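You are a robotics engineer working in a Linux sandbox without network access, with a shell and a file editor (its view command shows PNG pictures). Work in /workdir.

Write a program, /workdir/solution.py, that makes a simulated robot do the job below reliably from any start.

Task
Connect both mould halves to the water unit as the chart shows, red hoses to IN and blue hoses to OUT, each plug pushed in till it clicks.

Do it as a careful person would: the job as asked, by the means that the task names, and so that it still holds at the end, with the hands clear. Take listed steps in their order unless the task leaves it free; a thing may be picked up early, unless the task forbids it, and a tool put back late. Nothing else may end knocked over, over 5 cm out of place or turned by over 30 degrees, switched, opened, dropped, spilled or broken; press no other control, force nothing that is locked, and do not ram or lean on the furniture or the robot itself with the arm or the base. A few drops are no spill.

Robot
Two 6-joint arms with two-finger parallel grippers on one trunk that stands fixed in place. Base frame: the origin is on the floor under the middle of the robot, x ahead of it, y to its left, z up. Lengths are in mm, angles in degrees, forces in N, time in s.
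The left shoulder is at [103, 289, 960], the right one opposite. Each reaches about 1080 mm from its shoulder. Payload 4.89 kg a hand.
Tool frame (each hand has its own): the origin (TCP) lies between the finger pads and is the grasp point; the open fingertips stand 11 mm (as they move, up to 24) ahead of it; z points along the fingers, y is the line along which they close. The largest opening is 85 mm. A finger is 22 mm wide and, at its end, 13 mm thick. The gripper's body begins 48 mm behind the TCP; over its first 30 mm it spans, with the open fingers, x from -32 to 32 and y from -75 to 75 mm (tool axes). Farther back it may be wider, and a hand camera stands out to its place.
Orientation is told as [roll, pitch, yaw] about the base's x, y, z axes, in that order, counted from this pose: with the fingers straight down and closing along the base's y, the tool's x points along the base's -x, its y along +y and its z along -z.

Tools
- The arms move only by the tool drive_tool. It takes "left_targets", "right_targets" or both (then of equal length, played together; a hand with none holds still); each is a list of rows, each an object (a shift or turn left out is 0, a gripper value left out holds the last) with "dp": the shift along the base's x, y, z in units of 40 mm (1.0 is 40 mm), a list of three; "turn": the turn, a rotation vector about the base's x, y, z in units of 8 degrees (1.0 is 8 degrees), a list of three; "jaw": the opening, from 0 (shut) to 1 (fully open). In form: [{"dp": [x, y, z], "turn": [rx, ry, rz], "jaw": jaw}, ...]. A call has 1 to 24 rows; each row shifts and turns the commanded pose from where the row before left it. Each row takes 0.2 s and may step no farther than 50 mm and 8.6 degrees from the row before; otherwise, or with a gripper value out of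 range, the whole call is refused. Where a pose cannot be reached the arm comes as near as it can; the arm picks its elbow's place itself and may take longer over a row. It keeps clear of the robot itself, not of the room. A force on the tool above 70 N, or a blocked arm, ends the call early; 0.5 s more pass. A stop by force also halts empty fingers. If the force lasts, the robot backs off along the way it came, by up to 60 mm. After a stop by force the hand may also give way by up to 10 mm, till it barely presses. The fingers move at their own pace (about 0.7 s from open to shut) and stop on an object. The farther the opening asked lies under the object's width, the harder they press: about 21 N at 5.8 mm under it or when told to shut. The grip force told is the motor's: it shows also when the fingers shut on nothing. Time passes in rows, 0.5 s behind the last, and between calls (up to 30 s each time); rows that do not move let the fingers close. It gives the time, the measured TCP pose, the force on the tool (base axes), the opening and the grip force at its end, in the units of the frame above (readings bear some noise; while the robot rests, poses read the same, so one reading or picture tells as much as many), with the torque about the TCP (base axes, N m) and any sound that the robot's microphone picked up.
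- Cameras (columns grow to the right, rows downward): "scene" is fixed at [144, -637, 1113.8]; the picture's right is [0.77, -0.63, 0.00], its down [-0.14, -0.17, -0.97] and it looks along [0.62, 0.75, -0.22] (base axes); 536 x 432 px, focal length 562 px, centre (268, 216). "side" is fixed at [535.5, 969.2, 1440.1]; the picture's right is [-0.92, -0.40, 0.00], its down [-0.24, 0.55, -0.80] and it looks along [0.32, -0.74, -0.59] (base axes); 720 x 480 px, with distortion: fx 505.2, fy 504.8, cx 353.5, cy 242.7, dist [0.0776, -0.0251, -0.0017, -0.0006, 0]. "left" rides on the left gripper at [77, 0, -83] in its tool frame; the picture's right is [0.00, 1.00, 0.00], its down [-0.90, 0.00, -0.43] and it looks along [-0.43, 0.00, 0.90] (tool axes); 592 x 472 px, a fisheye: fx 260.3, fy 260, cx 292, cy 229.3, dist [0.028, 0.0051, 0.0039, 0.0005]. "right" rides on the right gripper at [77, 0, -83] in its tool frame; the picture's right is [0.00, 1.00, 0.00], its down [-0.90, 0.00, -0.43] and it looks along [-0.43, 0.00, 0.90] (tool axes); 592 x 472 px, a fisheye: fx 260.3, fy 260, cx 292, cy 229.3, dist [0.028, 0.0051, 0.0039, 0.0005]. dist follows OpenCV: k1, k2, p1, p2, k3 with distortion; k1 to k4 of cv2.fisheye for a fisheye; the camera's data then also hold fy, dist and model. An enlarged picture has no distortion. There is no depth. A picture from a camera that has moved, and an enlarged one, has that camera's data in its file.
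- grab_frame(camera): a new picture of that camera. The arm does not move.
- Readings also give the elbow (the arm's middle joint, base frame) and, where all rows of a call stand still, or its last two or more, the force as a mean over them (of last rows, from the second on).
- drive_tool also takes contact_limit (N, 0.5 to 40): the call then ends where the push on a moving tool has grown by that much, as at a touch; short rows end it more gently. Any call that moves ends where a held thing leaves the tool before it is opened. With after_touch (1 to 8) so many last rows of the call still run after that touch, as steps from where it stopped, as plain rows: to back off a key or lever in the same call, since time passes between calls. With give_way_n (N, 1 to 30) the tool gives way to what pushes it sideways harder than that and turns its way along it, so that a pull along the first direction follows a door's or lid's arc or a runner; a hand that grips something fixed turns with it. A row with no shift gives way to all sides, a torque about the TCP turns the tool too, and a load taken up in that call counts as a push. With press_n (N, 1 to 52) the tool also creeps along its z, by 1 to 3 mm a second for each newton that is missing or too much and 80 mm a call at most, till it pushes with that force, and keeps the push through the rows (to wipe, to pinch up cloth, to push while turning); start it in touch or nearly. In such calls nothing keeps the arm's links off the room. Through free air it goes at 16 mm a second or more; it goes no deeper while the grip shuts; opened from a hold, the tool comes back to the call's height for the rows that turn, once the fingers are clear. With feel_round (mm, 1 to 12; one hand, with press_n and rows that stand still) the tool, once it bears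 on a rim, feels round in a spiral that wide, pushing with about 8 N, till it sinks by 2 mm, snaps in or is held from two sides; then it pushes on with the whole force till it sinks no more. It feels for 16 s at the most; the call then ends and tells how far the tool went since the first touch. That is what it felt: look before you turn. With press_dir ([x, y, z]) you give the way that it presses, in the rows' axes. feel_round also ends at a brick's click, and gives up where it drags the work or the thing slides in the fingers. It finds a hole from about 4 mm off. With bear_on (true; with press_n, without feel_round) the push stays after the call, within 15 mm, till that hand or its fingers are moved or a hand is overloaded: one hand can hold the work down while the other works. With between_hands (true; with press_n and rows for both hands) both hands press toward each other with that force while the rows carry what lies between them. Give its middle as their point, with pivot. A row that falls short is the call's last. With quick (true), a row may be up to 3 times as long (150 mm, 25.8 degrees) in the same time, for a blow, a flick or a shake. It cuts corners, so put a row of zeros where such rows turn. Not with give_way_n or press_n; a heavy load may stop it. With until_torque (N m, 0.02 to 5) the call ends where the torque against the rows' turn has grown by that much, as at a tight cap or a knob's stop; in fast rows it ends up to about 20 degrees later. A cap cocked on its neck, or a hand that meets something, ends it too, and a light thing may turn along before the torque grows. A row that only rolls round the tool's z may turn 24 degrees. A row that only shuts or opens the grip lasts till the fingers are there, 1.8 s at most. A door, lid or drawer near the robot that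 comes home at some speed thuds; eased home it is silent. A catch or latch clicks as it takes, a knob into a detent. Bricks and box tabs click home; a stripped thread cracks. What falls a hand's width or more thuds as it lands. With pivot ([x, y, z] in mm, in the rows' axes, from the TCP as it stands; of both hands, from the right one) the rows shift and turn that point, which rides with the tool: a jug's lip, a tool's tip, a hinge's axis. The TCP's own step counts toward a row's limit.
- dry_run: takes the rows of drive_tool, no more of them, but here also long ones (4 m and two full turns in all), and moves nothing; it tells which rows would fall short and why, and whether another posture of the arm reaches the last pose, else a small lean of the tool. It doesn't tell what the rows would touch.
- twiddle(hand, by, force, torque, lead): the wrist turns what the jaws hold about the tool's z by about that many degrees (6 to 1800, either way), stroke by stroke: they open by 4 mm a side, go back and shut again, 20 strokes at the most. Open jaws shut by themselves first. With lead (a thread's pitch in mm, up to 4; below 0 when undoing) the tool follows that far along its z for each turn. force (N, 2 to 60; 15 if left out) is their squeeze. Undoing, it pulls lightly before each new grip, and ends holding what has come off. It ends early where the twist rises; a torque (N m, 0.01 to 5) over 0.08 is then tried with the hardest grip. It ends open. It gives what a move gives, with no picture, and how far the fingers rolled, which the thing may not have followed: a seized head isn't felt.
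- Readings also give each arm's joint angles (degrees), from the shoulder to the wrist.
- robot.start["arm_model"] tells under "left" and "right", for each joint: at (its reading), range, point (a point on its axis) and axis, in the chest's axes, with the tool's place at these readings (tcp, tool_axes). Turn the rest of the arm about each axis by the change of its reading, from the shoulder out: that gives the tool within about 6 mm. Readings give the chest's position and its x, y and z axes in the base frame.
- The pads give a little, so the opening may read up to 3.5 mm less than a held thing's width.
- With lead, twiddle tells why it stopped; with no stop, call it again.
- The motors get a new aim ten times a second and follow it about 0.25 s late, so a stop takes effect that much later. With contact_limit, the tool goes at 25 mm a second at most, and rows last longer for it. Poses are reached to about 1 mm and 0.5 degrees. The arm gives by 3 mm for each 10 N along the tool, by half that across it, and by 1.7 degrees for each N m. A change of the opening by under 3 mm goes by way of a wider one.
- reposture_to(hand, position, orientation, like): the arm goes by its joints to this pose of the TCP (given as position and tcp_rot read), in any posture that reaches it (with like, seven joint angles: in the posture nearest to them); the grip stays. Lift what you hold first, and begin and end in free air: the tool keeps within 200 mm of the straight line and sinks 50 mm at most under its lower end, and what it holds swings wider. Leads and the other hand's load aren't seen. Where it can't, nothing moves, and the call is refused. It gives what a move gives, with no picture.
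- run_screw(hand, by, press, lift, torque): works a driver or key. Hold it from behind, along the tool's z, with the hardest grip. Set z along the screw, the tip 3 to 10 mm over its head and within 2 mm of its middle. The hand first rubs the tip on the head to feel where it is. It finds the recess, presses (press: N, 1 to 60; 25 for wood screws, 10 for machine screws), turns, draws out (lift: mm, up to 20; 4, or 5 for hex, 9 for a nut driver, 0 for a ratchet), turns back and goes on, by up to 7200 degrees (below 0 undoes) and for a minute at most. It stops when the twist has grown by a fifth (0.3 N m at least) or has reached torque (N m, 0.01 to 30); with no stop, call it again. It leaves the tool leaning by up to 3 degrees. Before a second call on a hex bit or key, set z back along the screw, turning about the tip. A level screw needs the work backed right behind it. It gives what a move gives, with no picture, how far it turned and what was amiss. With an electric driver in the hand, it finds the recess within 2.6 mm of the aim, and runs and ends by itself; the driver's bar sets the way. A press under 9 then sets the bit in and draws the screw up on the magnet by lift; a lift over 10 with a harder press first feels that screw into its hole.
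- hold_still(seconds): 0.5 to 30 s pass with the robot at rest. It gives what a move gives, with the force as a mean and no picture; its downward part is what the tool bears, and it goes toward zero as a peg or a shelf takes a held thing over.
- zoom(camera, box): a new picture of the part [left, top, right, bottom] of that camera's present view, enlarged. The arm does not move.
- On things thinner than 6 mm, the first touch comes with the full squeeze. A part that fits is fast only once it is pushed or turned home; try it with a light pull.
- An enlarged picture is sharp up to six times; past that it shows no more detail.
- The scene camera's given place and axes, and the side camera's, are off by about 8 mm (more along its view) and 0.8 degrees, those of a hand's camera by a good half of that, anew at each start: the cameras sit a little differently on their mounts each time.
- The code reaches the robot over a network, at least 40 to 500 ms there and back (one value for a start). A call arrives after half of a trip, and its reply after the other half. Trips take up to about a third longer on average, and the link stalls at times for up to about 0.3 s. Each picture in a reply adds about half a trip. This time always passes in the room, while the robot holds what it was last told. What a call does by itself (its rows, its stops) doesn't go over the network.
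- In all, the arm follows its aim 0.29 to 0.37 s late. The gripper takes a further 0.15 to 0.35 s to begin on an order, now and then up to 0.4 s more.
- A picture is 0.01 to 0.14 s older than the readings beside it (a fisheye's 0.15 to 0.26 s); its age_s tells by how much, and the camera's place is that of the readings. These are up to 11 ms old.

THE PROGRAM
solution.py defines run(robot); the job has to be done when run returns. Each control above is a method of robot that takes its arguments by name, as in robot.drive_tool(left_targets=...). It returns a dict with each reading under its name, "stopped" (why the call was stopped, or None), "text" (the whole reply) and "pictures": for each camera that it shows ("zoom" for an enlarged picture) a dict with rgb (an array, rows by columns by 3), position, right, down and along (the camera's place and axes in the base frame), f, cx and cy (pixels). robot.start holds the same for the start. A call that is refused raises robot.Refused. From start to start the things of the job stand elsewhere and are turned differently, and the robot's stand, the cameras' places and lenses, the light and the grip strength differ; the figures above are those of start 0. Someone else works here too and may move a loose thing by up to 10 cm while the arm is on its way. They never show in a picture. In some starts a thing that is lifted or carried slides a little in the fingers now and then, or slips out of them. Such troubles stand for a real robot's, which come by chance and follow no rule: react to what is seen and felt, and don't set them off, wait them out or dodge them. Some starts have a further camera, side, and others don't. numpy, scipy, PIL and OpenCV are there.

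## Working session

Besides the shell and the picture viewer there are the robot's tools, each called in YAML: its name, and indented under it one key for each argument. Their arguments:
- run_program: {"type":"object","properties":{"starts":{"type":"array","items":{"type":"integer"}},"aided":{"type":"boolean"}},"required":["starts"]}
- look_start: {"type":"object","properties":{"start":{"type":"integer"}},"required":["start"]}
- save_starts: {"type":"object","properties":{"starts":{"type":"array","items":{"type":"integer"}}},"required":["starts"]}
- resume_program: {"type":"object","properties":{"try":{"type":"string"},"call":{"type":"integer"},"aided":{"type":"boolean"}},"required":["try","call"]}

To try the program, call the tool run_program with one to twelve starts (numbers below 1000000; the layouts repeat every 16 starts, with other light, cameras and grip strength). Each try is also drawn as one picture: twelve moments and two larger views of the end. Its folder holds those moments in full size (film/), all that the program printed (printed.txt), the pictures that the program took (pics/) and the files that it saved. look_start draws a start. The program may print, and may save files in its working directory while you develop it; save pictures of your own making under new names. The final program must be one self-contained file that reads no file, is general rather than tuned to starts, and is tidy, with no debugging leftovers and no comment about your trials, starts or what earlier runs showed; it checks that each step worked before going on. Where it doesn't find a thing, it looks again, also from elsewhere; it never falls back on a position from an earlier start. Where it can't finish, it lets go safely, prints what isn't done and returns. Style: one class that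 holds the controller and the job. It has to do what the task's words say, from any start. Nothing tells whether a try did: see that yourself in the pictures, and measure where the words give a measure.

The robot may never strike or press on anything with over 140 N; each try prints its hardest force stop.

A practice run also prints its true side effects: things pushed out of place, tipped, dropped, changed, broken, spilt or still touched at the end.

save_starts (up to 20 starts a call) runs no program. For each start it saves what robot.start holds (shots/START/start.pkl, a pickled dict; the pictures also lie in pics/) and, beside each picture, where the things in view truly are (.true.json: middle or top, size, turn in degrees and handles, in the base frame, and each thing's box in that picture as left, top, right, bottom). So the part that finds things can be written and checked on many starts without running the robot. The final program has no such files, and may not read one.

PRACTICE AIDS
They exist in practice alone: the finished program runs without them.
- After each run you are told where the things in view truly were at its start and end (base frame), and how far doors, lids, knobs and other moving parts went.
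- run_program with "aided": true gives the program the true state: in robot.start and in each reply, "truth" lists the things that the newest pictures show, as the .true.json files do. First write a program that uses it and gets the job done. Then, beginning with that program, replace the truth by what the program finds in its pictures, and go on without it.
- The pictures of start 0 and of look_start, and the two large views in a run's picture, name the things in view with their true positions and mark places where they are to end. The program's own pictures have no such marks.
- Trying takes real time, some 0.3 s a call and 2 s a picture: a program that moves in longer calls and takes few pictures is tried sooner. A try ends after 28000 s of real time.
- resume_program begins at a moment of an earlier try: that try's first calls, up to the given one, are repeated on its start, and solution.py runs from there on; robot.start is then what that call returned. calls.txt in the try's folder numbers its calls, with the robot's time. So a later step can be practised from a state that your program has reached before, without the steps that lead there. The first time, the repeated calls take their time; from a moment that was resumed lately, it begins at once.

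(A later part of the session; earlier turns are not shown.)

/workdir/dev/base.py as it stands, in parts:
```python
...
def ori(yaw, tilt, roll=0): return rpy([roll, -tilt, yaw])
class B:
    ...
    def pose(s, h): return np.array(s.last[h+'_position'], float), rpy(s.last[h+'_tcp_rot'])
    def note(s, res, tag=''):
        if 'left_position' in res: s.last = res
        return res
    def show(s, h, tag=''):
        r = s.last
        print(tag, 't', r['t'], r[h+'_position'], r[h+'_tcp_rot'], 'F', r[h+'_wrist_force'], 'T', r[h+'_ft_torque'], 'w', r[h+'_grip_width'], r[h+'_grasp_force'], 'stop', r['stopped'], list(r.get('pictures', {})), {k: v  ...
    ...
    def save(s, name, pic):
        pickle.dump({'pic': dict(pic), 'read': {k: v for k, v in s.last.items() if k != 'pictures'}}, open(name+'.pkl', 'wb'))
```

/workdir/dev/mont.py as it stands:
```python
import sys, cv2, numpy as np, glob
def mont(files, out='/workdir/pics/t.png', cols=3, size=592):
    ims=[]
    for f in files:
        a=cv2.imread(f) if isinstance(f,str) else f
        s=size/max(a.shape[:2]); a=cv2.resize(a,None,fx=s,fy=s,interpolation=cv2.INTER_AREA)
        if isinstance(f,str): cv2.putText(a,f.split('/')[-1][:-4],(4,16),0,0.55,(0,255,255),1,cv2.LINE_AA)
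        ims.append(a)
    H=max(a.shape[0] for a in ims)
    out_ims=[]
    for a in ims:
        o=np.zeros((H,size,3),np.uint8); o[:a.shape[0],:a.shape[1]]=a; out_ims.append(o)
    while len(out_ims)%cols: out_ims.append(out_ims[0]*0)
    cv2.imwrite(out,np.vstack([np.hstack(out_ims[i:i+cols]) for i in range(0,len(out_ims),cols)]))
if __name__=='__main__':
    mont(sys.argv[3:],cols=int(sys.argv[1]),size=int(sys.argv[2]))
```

run_program:
  starts: [0]
  aided: true

```text
start 0: the program ran to its end; ended at 199 s after 112 calls; force stops 0; side effects: none; picture: runs/006_start0/film.png
truly, at the start (base frame, mm): red hose middle [629.0, 321.0, 745.0]; red hose plug middle [699.0, 127.0, 749.0], turned -138.0 degrees; red hose plug middle [673.0, 522.0, 749.0], turned -34.0 degrees; blue hose middle [771.0, 367.0, 745.0]; blue hose plug middle [811.0, 194.0, 749.0], turned -145.0 degrees; blue hose plug middle [831.0, 535.0, 749.0], turned -41.0 degrees; red hose middle [724.0, -90.0, 745.0]; red hose plug middle [781.0, 108.0, 749.0], turned -38.0 degrees; red hose plug middle [780.0, -288.0, 749.0], turned -142.0 degrees; blue hose middle [781.0, -81.0, 745.0]; blue hose plug middle [818.0, 94.0, 749.0], turned -34.0 degrees; blue hose plug middle [844.0, -247.0, 749.0], turned -138.0 degrees
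truly, at the end (base frame, mm): red hose middle [734.0, 272.0, 764.0]; red hose plug middle [851.0, 167.0, 772.0], turned -90.0 degrees; red hose plug middle [831.0, 385.0, 771.0], turned -91.0 degrees; blue hose middle [741.0, 273.0, 765.0]; blue hose plug middle [851.0, 220.0, 772.0], turned -89.0 degrees; blue hose plug middle [831.0, 326.0, 772.0], turned -93.0 degrees; red hose middle [724.0, -90.0, 745.0]; red hose plug middle [781.0, 108.0, 749.0], turned -38.0 degrees; red hose plug middle [780.0, -288.0, 749.0], turned -142.0 degrees; blue hose middle [781.0, -81.0, 745.0]; blue hose plug middle [818.0, 94.0, 749.0], turned -34.0 degrees; blue hose plug middle [844.0, -247.0, 749.0], turned -138.0 degrees; mould half middle [930.0, 377.0, 780.0], turned -92.0 degrees; water unit middle [948.0, 140.0, 805.0], turned -90.0 degrees; hose chart middle [1157.0, 423.0, 873.0], turned -90.0 degrees
87.0, 186.0, 774.0], -34.0, 90)
pre t 158.8 [815.2, 166.9, 790.3] [0.2, -25.2, 0.3] F [0.5, 1.1, -1.0] T [0.05, -0.02, 0.0] w 18.2 20.8 stop None [] {}
    ('r', [828.0, 167.0, 773.0], 0.0, 90)
push t 164.0 [839.4, 166.7, 790.4] [0.2, -24.7, 0.6] F [-2.9, 3.2, -0.1] T [0.03, 0.07, 0.02] w 18.2 20.5 stop stopped in row 15 (left hand): the force on the tool changed by as much as was asked; the commanded pose now lies on the row's line, as far along as the tool got [] {}
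    ('r', [851.0, 166.0, 772.0], 1.0, 89) ['heard: snap', "stopped in row 15 (left hand): the force on the tool changed by as much as was asked; the commanded pose now lies on the row's line, as far along as the tool got"]
[('r', [851.0, 167.0, 772.0], 0.0, 90), ('r', [651.0, 479.0, 749.0], 80.0, 90), ('b', [851.0, 220.0, 772.0], 1.0, 90), ('b', [831.0, 326.0, 772.0], -3.0, 90), ('r', [781.0, 108.0, 749.0], 52.0, 90), ('r', [780.0, -288.0, 749.0], -52.0, 90), ('b', [818.0, 94.0, 749.0], 56.0, 90), ('b', [844.0, -247.0, 749.0], -48.0, 90)]
down t 179.1 [648.4, 465.6, 766.6] [0.0, -24.7, 80.0] F [0.1, 0.7, 0.2] T [0.02, -0.01, 0.02] w 29.3 0.0 stop None [] {}
shut t 180.9 [648.4, 465.5, 766.7] [0.6, -24.9, 79.8] F [0.9, -0.1, -0.7] T [0.0, 0.0, 0.01] w 17.8 20.7 stop None [] {}
   was ('r', [651.0, 479.0, 749.0], 80.0, 90) hand 80.0 now ('r', [650.0, 479.0, 749.0], 81.0, 90)
lift t 182.3 [649.3, 466.8, 792.1] [0.5, -24.9, 79.8] F [-0.7, 0.8, 0.0] T [0.0, 0.0, -0.02] w 17.2 21.0 stop None [] {}
    ('r', [651.0, 479.0, 773.0], 81.0, 90)
pre t 187.3 [797.0, 385.4, 792.1] [0.0, -24.8, -2.0] F [0.3, 0.3, -0.7] T [-0.03, -0.03, 0.03] w 17.2 20.3 stop None [] {}
    ('r', [810.0, 385.0, 773.0], -1.0, 90)
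push t 192.2 [818.3, 385.2, 790.8] [-0.2, -24.7, -2.0] F [4.3, 0.6, 0.5] T [0.02, -0.01, 0.05] w 17.2 20.2 stop stopped in row 15 (left hand): the force on the tool changed by as much as was asked; the commanded pose now lies on the row's line, as far along as the tool got [] {}
    ('r', [831.0, 385.0, 772.0], -1.0, 91) ["stopped in row 15 (left hand): the force on the tool changed by as much as was asked; the commanded pose now lies on the row's line, as far along as the tool got"]
[('r', [851.0, 167.0, 772.0], 0.0, 90), ('r', [831.0, 385.0, 771.0], -1.0, 91), ('b', [851.0, 220.0, 772.0], 1.0, 90), ('b', [831.0, 326.0, 772.0], -3.0, 90), ('r', [781.0, 108.0, 749.0], 52.0, 90), ('r', [780.0, -288.0, 749.0], -52.0, 90), ('b', [818.0, 94.0, 749.0], 56.0, 90), ('b', [844.0, -247.0, 749.0], -48.0, 90)]
```

```bash
cd /workdir; sed 's/stop None.*{}//; s/: the force on the tool changed.*//' runs/006_start0/printed.txt | cut -c1-330 | head -48;  python3 dev/mont.py 4 440 $(ls runs/006_start0/pics/*.png | grep -v 000_)
```

```text
coupler t 9.0 [810.7, 197.8, 800.0] [-0.2, -0.2, -89.9] F [-1.6, 0.2, -1.2] T [0.02, -0.01, 0.02] w 27.8 0.1 stop stopped in row 17 (left hand)
down t 19.3 [668.9, 509.5, 765.8] [-0.2, -25.0, 71.1] F [0.2, -0.5, -0.2] T [-0.02, -0.02, -0.03] w 30.3 0.0 stop stopped in row 8 (left hand)
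shut t 20.9 [670.1, 510.9, 766.9] [0.3, -25.3, 70.8] F [-0.2, 0.7, 2.6] T [0.03, -0.06, -0.05] w 18.0 20.6 
   was ('r', [673.0, 522.0, 749.0], 56.0, 90) hand 71.0 now ('r', [674.0, 522.0, 749.0], 71.0, 90)
lift t 22.3 [669.0, 511.4, 790.3] [0.2, -25.1, 70.8] F [0.5, 0.7, 0.0] T [0.02, 0.0, -0.04] w 18.0 20.4 
    ('r', [673.0, 524.0, 773.0], 71.0, 90)
   released ('r', [676.0, 521.0, 749.0], 59.0, 90)
down t 31.6 [666.1, 511.1, 766.1] [-0.1, -24.8, 44.2] F [0.1, 0.4, 1.0] T [0.0, 0.04, 0.02] w 30.9 0.3 stop stopped in row 8 (left hand)
shut t 33.1 [666.5, 511.6, 766.5] [-0.1, -24.9, 44.2] F [0.1, -0.4, 1.8] T [0.01, -0.05, 0.03] w 18.0 20.3 
   was ('r', [676.0, 521.0, 749.0], 59.0, 90) hand 44.0 now ('r', [676.0, 520.0, 749.0], 45.0, 90)
lift t 34.5 [666.1, 511.6, 789.4] [-0.1, -24.8, 44.2] F [0.3, -0.5, 0.6] T [0.02, 0.0, 0.02] w 18.0 21.1 
    ('r', [675.0, 521.0, 773.0], 45.0, 90)
   released ('r', [674.0, 524.0, 749.0], 53.0, 90)
down t 45.4 [670.9, 511.6, 766.0] [0.1, -25.0, 78.2] F [0.0, 0.5, -0.8] T [0.0, -0.02, 0.01] w 33.9 0.1 
shut t 47.0 [671.9, 511.6, 767.1] [0.0, -25.0, 78.2] F [0.9, 1.1, 2.2] T [0.06, -0.02, -0.03] w 17.6 20.5 
   was ('r', [674.0, 524.0, 749.0], 53.0, 90) hand 78.0 now ('r', [675.0, 527.0, 749.0], 78.0, 90)
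lift t 48.4 [671.8, 511.6, 791.8] [0.1, -25.0, 78.2] F [-0.3, -0.3, -0.5] T [0.03, 0.0, -0.03] w 17.6 21.3 
    ('r', [675.0, 526.0, 773.0], 78.0, 90)
   released ('r', [676.0, 526.0, 749.0], 61.0, 90)
down t 59.3 [664.9, 520.3, 764.0] [0.2, -24.9, 35.7] F [-0.1, -0.8, -0.2] T [0.0, 0.0, 0.02] w 34.4 0.1 
shut t 60.7 [665.8, 519.6, 767.4] [-0.4, -25.0, 36.0] F [0.7, 0.1, 2.0] T [0.01, -0.07, 0.01] w 17.9 21.1 
   was ('r', [676.0, 526.0, 749.0], 61.0, 90) hand 36.0 now ('r', [676.0, 528.0, 749.0], 37.0, 90)
lift t 62.1 [665.6, 519.2, 791.3] [-0.4, -25.0, 36.0] F [-0.3, 0.3, -0.2] T [0.01, -0.02, 0.01] w 18.0 21.0 
    ('r', [677.0, 527.0, 773.0], 37.0, 90)
   released ('r', [676.0, 529.0, 749.0], 41.0, 90)
down t 72.9 [672.9, 517.3, 766.1] [0.1, -25.2, 76.1] F [0.7, 0.3, 0.3] T [0.02, -0.01, 0.02] w 38.5 0.0 
shut t 74.3 [673.7, 517.9, 768.2] [0.0, -25.3, 76.0] F [-0.6, 1.2, 2.4] T [0.03, -0.01, 0.0] w 17.8 21.3 
   was ('r', [676.0, 529.0, 749.0], 41.0, 90) hand 76.0 now ('r', [677.0, 535.0, 749.0], 75.0, 90)
lift t 75.7 [674.1, 518.4, 791.9] [0.0, -25.2, 75.9] F [0.7, 0.0, -0.3] T [-0.02, -0.02, 0.0] w 17.8 21.1 
    ('r', [678.0, 535.0, 773.0], 75.0, 90)
   released ('r', [678.0, 532.0, 749.0], 67.0, 90)
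down t 86.3 [668.8, 524.0, 765.8] [-0.1, -25.1, 32.3] F [-0.8, -0.3, 0.2] T [0.01, 0.0, -0.07] w 37.8 0.0 
shut t 87.9 [667.2, 524.3, 766.4] [-0.1, -25.1, 32.3] F [1.1, -0.5, 2.4] T [0.01, -0.01, 0.01] w 17.9 20.4 
   was ('r', [678.0, 532.0, 749.0], 67.0, 90) hand 32.0 now ('r', [681.0, 533.0, 749.0], 33.0, 90)
lift t 89.3 [667.9, 525.9, 790.2] [-0.1, -25.1, 32.3] F [0.1, -0.3, -0.2] T [0.0, 0.0, -0.01] w 17.9 21.0 
    ('r', [681.0, 534.0, 772.0], 33.0, 90)
   released ('r', [681.0, 531.0, 749.0], 33.0, 90)
down t 100.7 [805.4, 201.9, 767.3] [0.2, -24.9, -44.8] F [-0.3, -0.3, 0.1] T [-0.02, 0.02, 0.0] w 29.6 0.1 
shut t 102.1 [806.4, 201.4, 767.2] [0.2, -25.0, -44.9] F [0.2, -0.2, 0.2] T [-0.03, -0.05, -0.04] w 17.8 20.8 
   was ('b', [811.0, 194.0, 749.0], -55.0, 90) hand -45.0 now ('b', [813.0, 195.0, 749.0], -45.0, 90)
lift t 103.6 [804.7, 201.2, 792.0] [0.2, -25.0, -44.9] F [-0.3, 0.3, -0.1] T [0.03, 0.02, -0.02] w 17.8 21.2 
    ('b', [812.0, 194.0, 774.0], -45.0, 90)
pre t 107.4 [816.8, 222.1, 792.0] [0.0, -25.3, -0.1] F [0.3, -1.0, -0.4] T [-0.01, 0.01, -0.05] w 17.8 20.7 
    ('b', [827.0, 222.0, 773.0], -1.0, 90)
push t 112.7 [840.3, 219.9, 790.1] [-0.2, -25.2, -0.1] F [-3.7, -1.5, 2.2] T [0.01, 0.02, 0.01] w 17.8 20.6 stop stopped in row 15 (left hand)
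    ('b', [851.0, 221.0, 772.0], -1.0, 90) ['heard: snap', "stopped in row 15 (left hand)
[('r', [687.0, 186.0, 749.0], -34.0, 90), ('r', [681.0, 531.0, 749.0], 33.0, 90), ('b', [851.0, 221.0, 772.0], -1.0, 91), ('b', [773.0, 479.0, 749.0], 45.0, 90), ('r', [781.0, 108.0, 749.0], 52.0, 90), ('r', [780.0, -288.0, 749.0], -52.0, 90), ('b', [818.0, 94.0, 749.0], 56.0, 90), ('b', [844.0, -247.0, 749.0], -48.0, 90)]
down t 127.7 [764.3, 468.2, 767.6] [-0.1, -25.3, 45.3] F [-0.2, 0.5, 0.9] T [0.04, 0.02, 0.0] w 29.6 0.1 
```

View /workdir/pics/t.png

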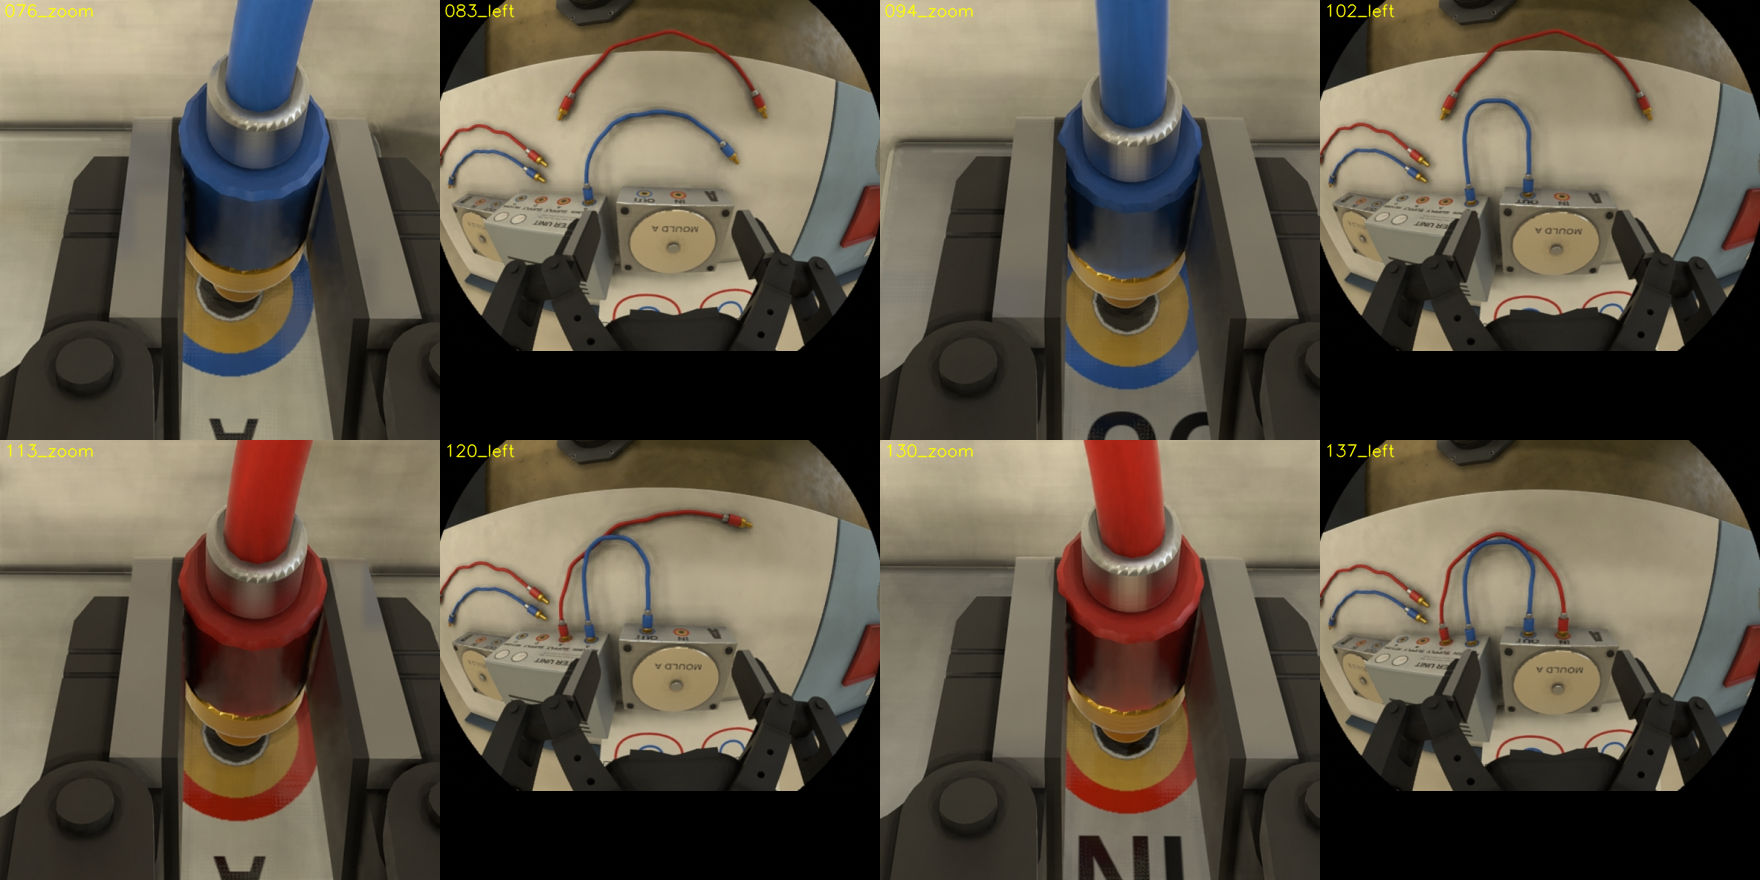

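```bash
cd /workdir; cat dev/base.py > solution.py; cat >> solution.py <<'EOF'
def both(b, goals):
    rows = {}
    n = 1
    d = {}
    for h, (p, R) in goals.items():
        p0, Ra = b.pose(h)
        d[h] = (np.zeros(3) if p is None else np.array(p)-p0, Rot.from_matrix(R@Ra.T).as_rotvec(degrees=True))
        n = int(max(n, np.ceil(np.linalg.norm(d[h][0])/40), np.ceil(np.linalg.norm(d[h][1])/8)))
    for h in goals:
        rows[h+'_targets'] = [{'dp': list(d[h][0]/n/40), 'turn': list(d[h][1]/n/8)}]*n+[{'dp': [0,0,0]}]
    b.note(b.r.drive_tool(**rows))
def run(robot):
    b = B(robot)
    def pics(name, box=None):
        for h in ('left', 'right'):
            r = robot.grab_frame(camera=h) if box is None else robot.zoom(camera=h, box=box)
            b.last['truth'] = r.get('truth')
            b.save(name+'_'+h, list(r['pictures'].values())[0])
    both(b, {h: (None, ori(0, -15)) for h in ('left', 'right')}); pics('fing', [160, 240, 430, 380])
    both(b, {h: (None, ori(0, 35)) for h in ('left', 'right')}); pics('far', [132, 70, 452, 390])
    both(b, {'left': ([690, 270, 870], ori(0, 35)), 'right': ([690, 10, 870], ori(0, 35))}); pics('near', [122, 60, 462, 400])
    both(b, {'left': ([757, 360, 1000], ori(0, -5)), 'right': ([757, -80, 1000], ori(0, -5))}); pics('over')
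    b.show('left'); b.show('right')
EOF
```

```text
(no output)
```

run_program:
  starts: [16,17,18,19,20,21,22,23]
  aided: true

```text
start 16: the program ran to its end; ended at 10 s after 12 calls; force stops 0; side effects: none; picture: runs/007_start16/film.png
truly, at the start (base frame, mm): red hose middle [629.0, 321.0, 745.0]; red hose plug middle [699.0, 127.0, 749.0], turned -138.0 degrees; red hose plug middle [673.0, 522.0, 749.0], turned -34.0 degrees; blue hose middle [771.0, 368.0, 745.0]; blue hose plug middle [811.0, 194.0, 749.0], turned -145.0 degrees; blue hose plug middle [831.0, 535.0, 749.0], turned -41.0 degrees; red hose middle [724.0, -90.0, 745.0]; red hose plug middle [781.0, 108.0, 749.0], turned -38.0 degrees; red hose plug middle [780.0, -288.0, 749.0], turned -142.0 degrees; blue hose middle [781.0, -80.0, 745.0]; blue hose plug middle [818.0, 94.0, 749.0], turned -34.0 degrees; blue hose plug middle [844.0, -247.0, 749.0], turned -138.0 degrees
truly, at the end (base frame, mm): red hose middle [629.0, 321.0, 745.0]; red hose plug middle [699.0, 127.0, 749.0], turned -138.0 degrees; red hose plug middle [673.0, 522.0, 749.0], turned -34.0 degrees; blue hose middle [771.0, 368.0, 745.0]; blue hose plug middle [811.0, 194.0, 749.0], turned -145.0 degrees; blue hose plug middle [831.0, 535.0, 749.0], turned -41.0 degrees; red hose middle [724.0, -90.0, 745.0]; red hose plug middle [781.0, 108.0, 749.0], turned -38.0 degrees; red hose plug middle [780.0, -288.0, 749.0], turned -142.0 degrees; blue hose middle [781.0, -80.0, 745.0]; blue hose plug middle [818.0, 94.0, 749.0], turned -34.0 degrees; blue hose plug middle [844.0, -247.0, 749.0], turned -138.0 degrees; mould half middle [930.0, 377.0, 780.0], turned -92.0 degrees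; mould half middle [968.0, -90.0, 780.0], turned -92.0 degrees; water unit middle [948.0, 140.0, 805.0], turned -90.0 degrees; hose chart middle [1156.0, 424.0, 873.0], turned -90.0 degrees
 t 9.9 [755.9, 359.0, 998.7] [-0.3, 4.8, -0.1] F [0.3, 0.5, -0.4] T [0.0, -0.03, -0.02] w 84.9 0.1 stop None [] {}
 t 9.9 [756.2, -78.4, 1002.6] [0.2, 5.2, -0.1] F [-0.5, 0.2, -0.5] T [-0.03, -0.01, -0.04] w 85.2 0.0 stop None [] {}

start 17: the program ran to its end; ended at 11 s after 12 calls; force stops 0; side effects: none; picture: runs/007_start17/film.png
truly, at the start (base frame, mm): red hose middle [622.0, 305.0, 745.0]; red hose plug middle [682.0, 108.0, 749.0], turned -141.0 degrees; red hose plug middle [675.0, 504.0, 749.0], turned -37.0 degrees; blue hose middle [759.0, 380.0, 745.0]; blue hose plug middle [808.0, 208.0, 749.0], turned -143.0 degrees; blue hose plug middle [811.0, 550.0, 749.0], turned -39.0 degrees; red hose middle [719.0, -155.0, 745.0]; red hose plug middle [744.0, 50.0, 749.0], turned -29.0 degrees; red hose plug middle [806.0, -341.0, 749.0], turned -133.0 degrees; blue hose middle [750.0, -51.0, 748.0]; blue hose plug middle [798.0, 122.0, 749.0], turned -37.0 degrees; blue hose plug middle [800.0, -219.0, 749.0], turned -141.0 degrees
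truly, at the end (base frame, mm): red hose middle [622.0, 305.0, 745.0]; red hose plug middle [682.0, 108.0, 749.0], turned -141.0 degrees; red hose plug middle [675.0, 504.0, 749.0], turned -37.0 degrees; blue hose middle [759.0, 380.0, 745.0]; blue hose plug middle [808.0, 208.0, 749.0], turned -143.0 degrees; blue hose plug middle [811.0, 550.0, 749.0], turned -39.0 degrees; red hose middle [719.0, -155.0, 745.0]; red hose plug middle [744.0, 50.0, 749.0], turned -29.0 degrees; red hose plug middle [806.0, -341.0, 749.0], turned -133.0 degrees; blue hose middle [750.0, -51.0, 748.0]; blue hose plug middle [798.0, 122.0, 749.0], turned -37.0 degrees; blue hose plug middle [800.0, -219.0, 749.0], turned -141.0 degrees; mould half middle [913.0, 375.0, 780.0], turned -95.0 degrees; mould half middle [969.0, -99.0, 780.0], turned -97.0 degrees; water unit middle [948.0, 140.0, 805.0], turned -90.0 degrees; hose chart middle [1164.0, 447.0, 873.0], turned -94.0 degrees
 t 10.5 [760.3, 359.8, 1001.6] [0.1, 4.9, -0.3] F [0.5, 0.8, -0.5] T [-0.04, 0.01, -0.04] w 85.3 0.1 stop None [] {}
 t 10.5 [761.1, -79.9, 1002.6] [0.2, 5.2, -0.1] F [-0.2, -0.3, 0.0] T [0.03, 0.03, -0.01] w 85.2 0.1 stop None [] {}

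start 18: the program ran to its end; ended at 13 s after 12 calls; force stops 0; side effects: none; picture: runs/007_start18/film.png
truly, at the start (base frame, mm): red hose middle [682.0, 312.0, 745.0]; red hose plug middle [711.0, 108.0, 749.0], turned -150.0 degrees; red hose plug middle [765.0, 500.0, 749.0], turned -46.0 degrees; blue hose middle [767.0, 320.0, 745.0]; blue hose plug middle [798.0, 145.0, 749.0], turned -148.0 degrees; blue hose plug middle [835.0, 484.0, 749.0], turned -44.0 degrees; red hose middle [699.0, -168.0, 745.0]; red hose plug middle [752.0, 31.0, 749.0], turned -37.0 degrees; red hose plug middle [759.0, -365.0, 749.0], turned -141.0 degrees; blue hose middle [781.0, -170.0, 745.0]; blue hose plug middle [824.0, 3.0, 749.0], turned -36.0 degrees; blue hose plug middle [837.0, -339.0, 749.0], turned -140.0 degrees; mould half middle [910.0, -149.0, 780.0], turned -90.0 degrees
truly, at the end (base frame, mm): red hose middle [682.0, 312.0, 745.0]; red hose plug middle [711.0, 108.0, 749.0], turned -150.0 degrees; red hose plug middle [765.0, 500.0, 749.0], turned -46.0 degrees; blue hose middle [767.0, 320.0, 745.0]; blue hose plug middle [798.0, 145.0, 749.0], turned -148.0 degrees; blue hose plug middle [835.0, 484.0, 749.0], turned -44.0 degrees; red hose middle [699.0, -168.0, 745.0]; red hose plug middle [752.0, 31.0, 749.0], turned -37.0 degrees; red hose plug middle [759.0, -365.0, 749.0], turned -141.0 degrees; blue hose middle [781.0, -170.0, 745.0]; blue hose plug middle [824.0, 3.0, 749.0], turned -36.0 degrees; blue hose plug middle [837.0, -339.0, 749.0], turned -140.0 degrees; mould half middle [908.0, 318.0, 780.0], turned -90.0 degrees; mould half middle [910.0, -149.0, 780.0], turned -90.0 degrees; water unit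 middle [948.0, 90.0, 805.0], turned -90.0 degrees; hose chart middle [1150.0, 437.0, 873.0], turned -87.0 degrees
 t 11.7 [757.4, 360.5, 997.5] [0.1, 4.8, 0.0] F [-0.5, -0.9, 0.1] T [0.01, 0.0, 0.0] w 84.9 0.1 stop None [] {}
 t 11.7 [757.4, -80.9, 999.8] [0.3, 5.1, -0.2] F [-0.6, 0.1, -0.3] T [-0.01, -0.02, -0.01] w 85.1 0.1 stop None [] {}

start 19: the program ran to its end; ended at 13 s after 12 calls; force stops 0; side effects: none; picture: runs/007_start19/film.png
truly, at the start (base frame, mm): red hose middle [702.0, 408.0, 745.0]; red hose plug middle [745.0, 207.0, 749.0], turned -146.0 degrees; red hose plug middle [773.0, 602.0, 749.0], turned -42.0 degrees; blue hose middle [790.0, 429.0, 745.0]; blue hose plug middle [820.0, 253.0, 749.0], turned -149.0 degrees; blue hose plug middle [861.0, 593.0, 749.0], turned -45.0 degrees; red hose middle [658.0, -110.0, 745.0]; red hose plug middle [683.0, 94.0, 749.0], turned -29.0 degrees; red hose plug middle [745.0, -297.0, 749.0], turned -133.0 degrees; blue hose middle [762.0, -131.0, 745.0]; blue hose plug middle [801.0, 43.0, 749.0], turned -34.0 degrees; blue hose plug middle [824.0, -298.0, 749.0], turned -138.0 degrees
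truly, at the end (base frame, mm): red hose middle [702.0, 408.0, 745.0]; red hose plug middle [745.0, 207.0, 749.0], turned -146.0 degrees; red hose plug middle [773.0, 602.0, 749.0], turned -42.0 degrees; blue hose middle [790.0, 429.0, 745.0]; blue hose plug middle [820.0, 253.0, 749.0], turned -149.0 degrees; blue hose plug middle [861.0, 593.0, 749.0], turned -45.0 degrees; red hose middle [658.0, -110.0, 745.0]; red hose plug middle [683.0, 94.0, 749.0], turned -29.0 degrees; red hose plug middle [745.0, -297.0, 749.0], turned -133.0 degrees; blue hose middle [762.0, -131.0, 745.0]; blue hose plug middle [801.0, 43.0, 749.0], turned -34.0 degrees; blue hose plug middle [824.0, -298.0, 749.0], turned -138.0 degrees; mould half middle [957.0, 391.0, 780.0], turned -89.0 degrees; mould half middle [980.0, -115.0, 780.0], turned -118.0 degrees; water unit middle [948.0, 140.0, 805.0], turned -90.0 degrees
 t 11.8 [755.0, 360.3, 1001.6] [-0.2, 4.9, -0.2] F [0.2, -0.1, 0.2] T [-0.02, -0.01, 0.0] w 85.4 0.0 stop None [] {}
 t 11.8 [758.1, -82.1, 1000.1] [0.0, 5.2, 0.0] F [-0.3, 0.1, 0.7] T [-0.01, 0.01, -0.02] w 85.3 0.0 stop None [] {}

start 20: the program ran to its end; ended at 10 s after 12 calls; force stops 0; side effects: none; picture: runs/007_start20/film.png
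truly, at the start (base frame, mm): red hose middle [642.0, 356.0, 745.0]; red hose plug middle [653.0, 150.0, 749.0], turned -155.0 degrees; red hose plug middle [743.0, 536.0, 749.0], turned -51.0 degrees; blue hose middle [804.0, 387.0, 745.0]; blue hose plug middle [829.0, 209.0, 749.0], turned -150.0 degrees; blue hose plug middle [875.0, 548.0, 749.0], turned -46.0 degrees; red hose middle [667.0, -93.0, 745.0]; red hose plug middle [737.0, 101.0, 749.0], turned -42.0 degrees; red hose plug middle [710.0, -294.0, 749.0], turned -146.0 degrees; blue hose middle [795.0, -100.0, 745.0]; blue hose plug middle [825.0, 75.0, 749.0], turned -31.0 degrees; blue hose plug middle [865.0, -264.0, 749.0], turned -135.0 degrees
truly, at the end (base frame, mm): red hose middle [642.0, 356.0, 745.0]; red hose plug middle [653.0, 150.0, 749.0], turned -155.0 degrees; red hose plug middle [743.0, 536.0, 749.0], turned -51.0 degrees; blue hose middle [804.0, 387.0, 745.0]; blue hose plug middle [829.0, 209.0, 749.0], turned -150.0 degrees; blue hose plug middle [875.0, 548.0, 749.0], turned -46.0 degrees; red hose middle [667.0, -93.0, 745.0]; red hose plug middle [737.0, 101.0, 749.0], turned -42.0 degrees; red hose plug middle [710.0, -294.0, 749.0], turned -146.0 degrees; blue hose middle [795.0, -100.0, 745.0]; blue hose plug middle [825.0, 75.0, 749.0], turned -31.0 degrees; blue hose plug middle [865.0, -264.0, 749.0], turned -135.0 degrees; mould half middle [897.0, 375.0, 780.0], turned -84.0 degrees; mould half middle [963.0, -97.0, 780.0], turned -91.0 degrees; water unit middle [969.0, 138.0, 805.0], turned -90.0 degrees; hose chart middle [1136.0, 509.0, 873.0], turned -90.0 degrees
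 t 9.6 [759.8, 359.2, 1002.8] [-0.3, 4.7, 0.2] F [0.7, 0.1, -0.6] T [0.01, -0.02, 0.0] w 85.3 0.0 stop None [] {}
 t 9.6 [755.8, -81.5, 1001.2] [0.2, 4.8, 0.0] F [-0.3, -0.1, -0.5] T [0.01, 0.03, 0.01] w 85.2 0.0 stop None [] {}

start 21: the program ran to its end; ended at 10 s after 12 calls; force stops 0; side effects: none; picture: runs/007_start21/film.png
truly, at the start (base frame, mm): red hose middle [651.0, 293.0, 745.0]; red hose plug middle [693.0, 91.0, 749.0], turned -146.0 degrees; red hose plug middle [721.0, 486.0, 749.0], turned -42.0 degrees; blue hose middle [767.0, 341.0, 745.0]; blue hose plug middle [814.0, 169.0, 749.0], turned -143.0 degrees; blue hose plug middle [821.0, 511.0, 749.0], turned -39.0 degrees; red hose middle [727.0, -145.0, 745.0]; red hose plug middle [783.0, 53.0, 749.0], turned -38.0 degrees; red hose plug middle [783.0, -343.0, 749.0], turned -142.0 degrees; blue hose middle [768.0, -145.0, 745.0]; blue hose plug middle [818.0, 26.0, 749.0], turned -38.0 degrees; blue hose plug middle [818.0, -316.0, 749.0], turned -142.0 degrees; mould half middle [927.0, 323.0, 780.0], turned -88.0 degrees
truly, at the end (base frame, mm): red hose middle [651.0, 293.0, 745.0]; red hose plug middle [693.0, 91.0, 749.0], turned -146.0 degrees; red hose plug middle [721.0, 486.0, 749.0], turned -42.0 degrees; blue hose middle [767.0, 341.0, 745.0]; blue hose plug middle [814.0, 169.0, 749.0], turned -143.0 degrees; blue hose plug middle [821.0, 511.0, 749.0], turned -39.0 degrees; red hose middle [727.0, -145.0, 745.0]; red hose plug middle [783.0, 53.0, 749.0], turned -38.0 degrees; red hose plug middle [783.0, -343.0, 749.0], turned -142.0 degrees; blue hose middle [768.0, -145.0, 745.0]; blue hose plug middle [818.0, 26.0, 749.0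], turned -38.0 degrees; blue hose plug middle [818.0, -316.0, 749.0], turned -142.0 degrees; mould half middle [892.0, -138.0, 780.0], turned -91.0 degrees; mould half middle [927.0, 323.0, 780.0], turned -88.0 degrees; water unit middle [948.0, 90.0, 805.0], turned -90.0 degrees; hose chart middle [1175.0, 344.0, 873.0], turned -89.0 degrees
 t 9.3 [757.5, 359.6, 998.4] [-0.2, 5.0, 0.0] F [-0.9, 0.3, 0.0] T [-0.02, -0.02, 0.02] w 84.8 0.1 stop None [] {}
 t 9.3 [756.1, -77.7, 1000.8] [-0.2, 5.1, -0.1] F [-0.3, 0.3, 0.8] T [0.02, 0.0, -0.01] w 85.4 0.0 stop None [] {}

start 22: the program ran to its end; ended at 12 s after 12 calls; force stops 0; side effects: none; picture: runs/007_start22/film.png
truly, at the start (base frame, mm): red hose middle [661.0, 362.0, 745.0]; red hose plug middle [708.0, 162.0, 749.0], turned -145.0 degrees; red hose plug middle [728.0, 557.0, 749.0], turned -41.0 degrees; blue hose middle [765.0, 407.0, 745.0]; blue hose plug middle [827.0, 240.0, 749.0], turned -138.0 degrees; blue hose plug middle [802.0, 581.0, 749.0], turned -34.0 degrees; red hose middle [714.0, -57.0, 745.0]; red hose plug middle [777.0, 139.0, 749.0], turned -40.0 degrees; red hose plug middle [765.0, -256.0, 749.0], turned -144.0 degrees; blue hose middle [779.0, -96.0, 745.0]; blue hose plug middle [815.0, 78.0, 749.0], turned -33.0 degrees; blue hose plug middle [844.0, -262.0, 749.0], turned -137.0 degrees
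truly, at the end (base frame, mm): red hose middle [661.0, 362.0, 745.0]; red hose plug middle [708.0, 162.0, 749.0], turned -145.0 degrees; red hose plug middle [728.0, 557.0, 749.0], turned -41.0 degrees; blue hose middle [765.0, 407.0, 745.0]; blue hose plug middle [827.0, 240.0, 749.0], turned -138.0 degrees; blue hose plug middle [802.0, 581.0, 749.0], turned -34.0 degrees; red hose middle [714.0, -57.0, 745.0]; red hose plug middle [777.0, 139.0, 749.0], turned -40.0 degrees; red hose plug middle [765.0, -256.0, 749.0], turned -144.0 degrees; blue hose middle [779.0, -96.0, 745.0]; blue hose plug middle [815.0, 78.0, 749.0], turned -33.0 degrees; blue hose plug middle [844.0, -262.0, 749.0], turned -137.0 degrees; mould half middle [949.0, -53.0, 780.0], turned -96.0 degrees; mould half middle [944.0, 440.0, 780.0], turned -85.0 degrees; water unit middle [958.0, 192.0, 805.0], turned -89.0 degrees
 t 11.6 [757.5, 361.0, 1001.9] [0.0, 4.7, 0.0] F [-0.3, -0.7, -0.4] T [0.02, 0.0, 0.02] w 85.0 0.0 stop None [] {}
 t 11.6 [760.0, -81.5, 1000.6] [0.2, 4.9, 0.0] F [0.0, 0.0, 0.6] T [-0.03, 0.04, -0.01] w 85.4 0.0 stop None [] {}

start 23: the program ran to its end; ended at 12 s after 12 calls; force stops 0; side effects: none; picture: runs/007_start23/film.png
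truly, at the start (base frame, mm): red hose middle [653.0, 303.0, 745.0]; red hose plug middle [712.0, 106.0, 749.0], turned -141.0 degrees; red hose plug middle [709.0, 502.0, 749.0], turned -37.0 degrees; blue hose middle [804.0, 392.0, 745.0]; blue hose plug middle [815.0, 214.0, 749.0], turned -155.0 degrees; blue hose plug middle [890.0, 547.0, 749.0], turned -51.0 degrees; red hose middle [643.0, -8.0, 747.0]; red hose plug middle [692.0, 192.0, 750.0], turned -37.0 degrees; red hose plug middle [710.0, -203.0, 749.0], turned -140.0 degrees; blue hose middle [767.0, -115.0, 745.0]; blue hose plug middle [817.0, 56.0, 749.0], turned -38.0 degrees; blue hose plug middle [818.0, -285.0, 749.0], turned -142.0 degrees
truly, at the end (base frame, mm): red hose middle [653.0, 303.0, 745.0]; red hose plug middle [712.0, 106.0, 749.0], turned -141.0 degrees; red hose plug middle [709.0, 502.0, 749.0], turned -37.0 degrees; blue hose middle [804.0, 392.0, 745.0]; blue hose plug middle [815.0, 214.0, 749.0], turned -155.0 degrees; blue hose plug middle [890.0, 547.0, 749.0], turned -51.0 degrees; red hose middle [643.0, -8.0, 747.0]; red hose plug middle [692.0, 192.0, 750.0], turned -37.0 degrees; red hose plug middle [710.0, -203.0, 749.0], turned -140.0 degrees; blue hose middle [767.0, -115.0, 745.0]; blue hose plug middle [817.0, 56.0, 749.0], turned -38.0 degrees; blue hose plug middle [818.0, -285.0, 749.0], turned -142.0 degrees; mould half middle [927.0, 377.0, 780.0], turned -83.0 degrees; mould half middle [975.0, -103.0, 780.0], turned -91.0 degrees; water unit middle [948.0, 140.0, 805.0], turned -90.0 degrees; hose chart middle [1171.0, 398.0, 873.0], turned -88.0 degrees
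 t 11.0 [754.9, 361.7, 999.8] [-0.1, 4.9, 0.1] F [-0.1, -1.1, 0.5] T [0.01, 0.0, 0.03] w 84.9 0.0 stop None [] {}
 t 11.0 [754.1, -79.9, 999.7] [0.1, 5.0, 0.0] F [-0.5, 0.8, -0.6] T [0.0, -0.01, -0.01] w 85.3 0.0 stop None [] {}
```

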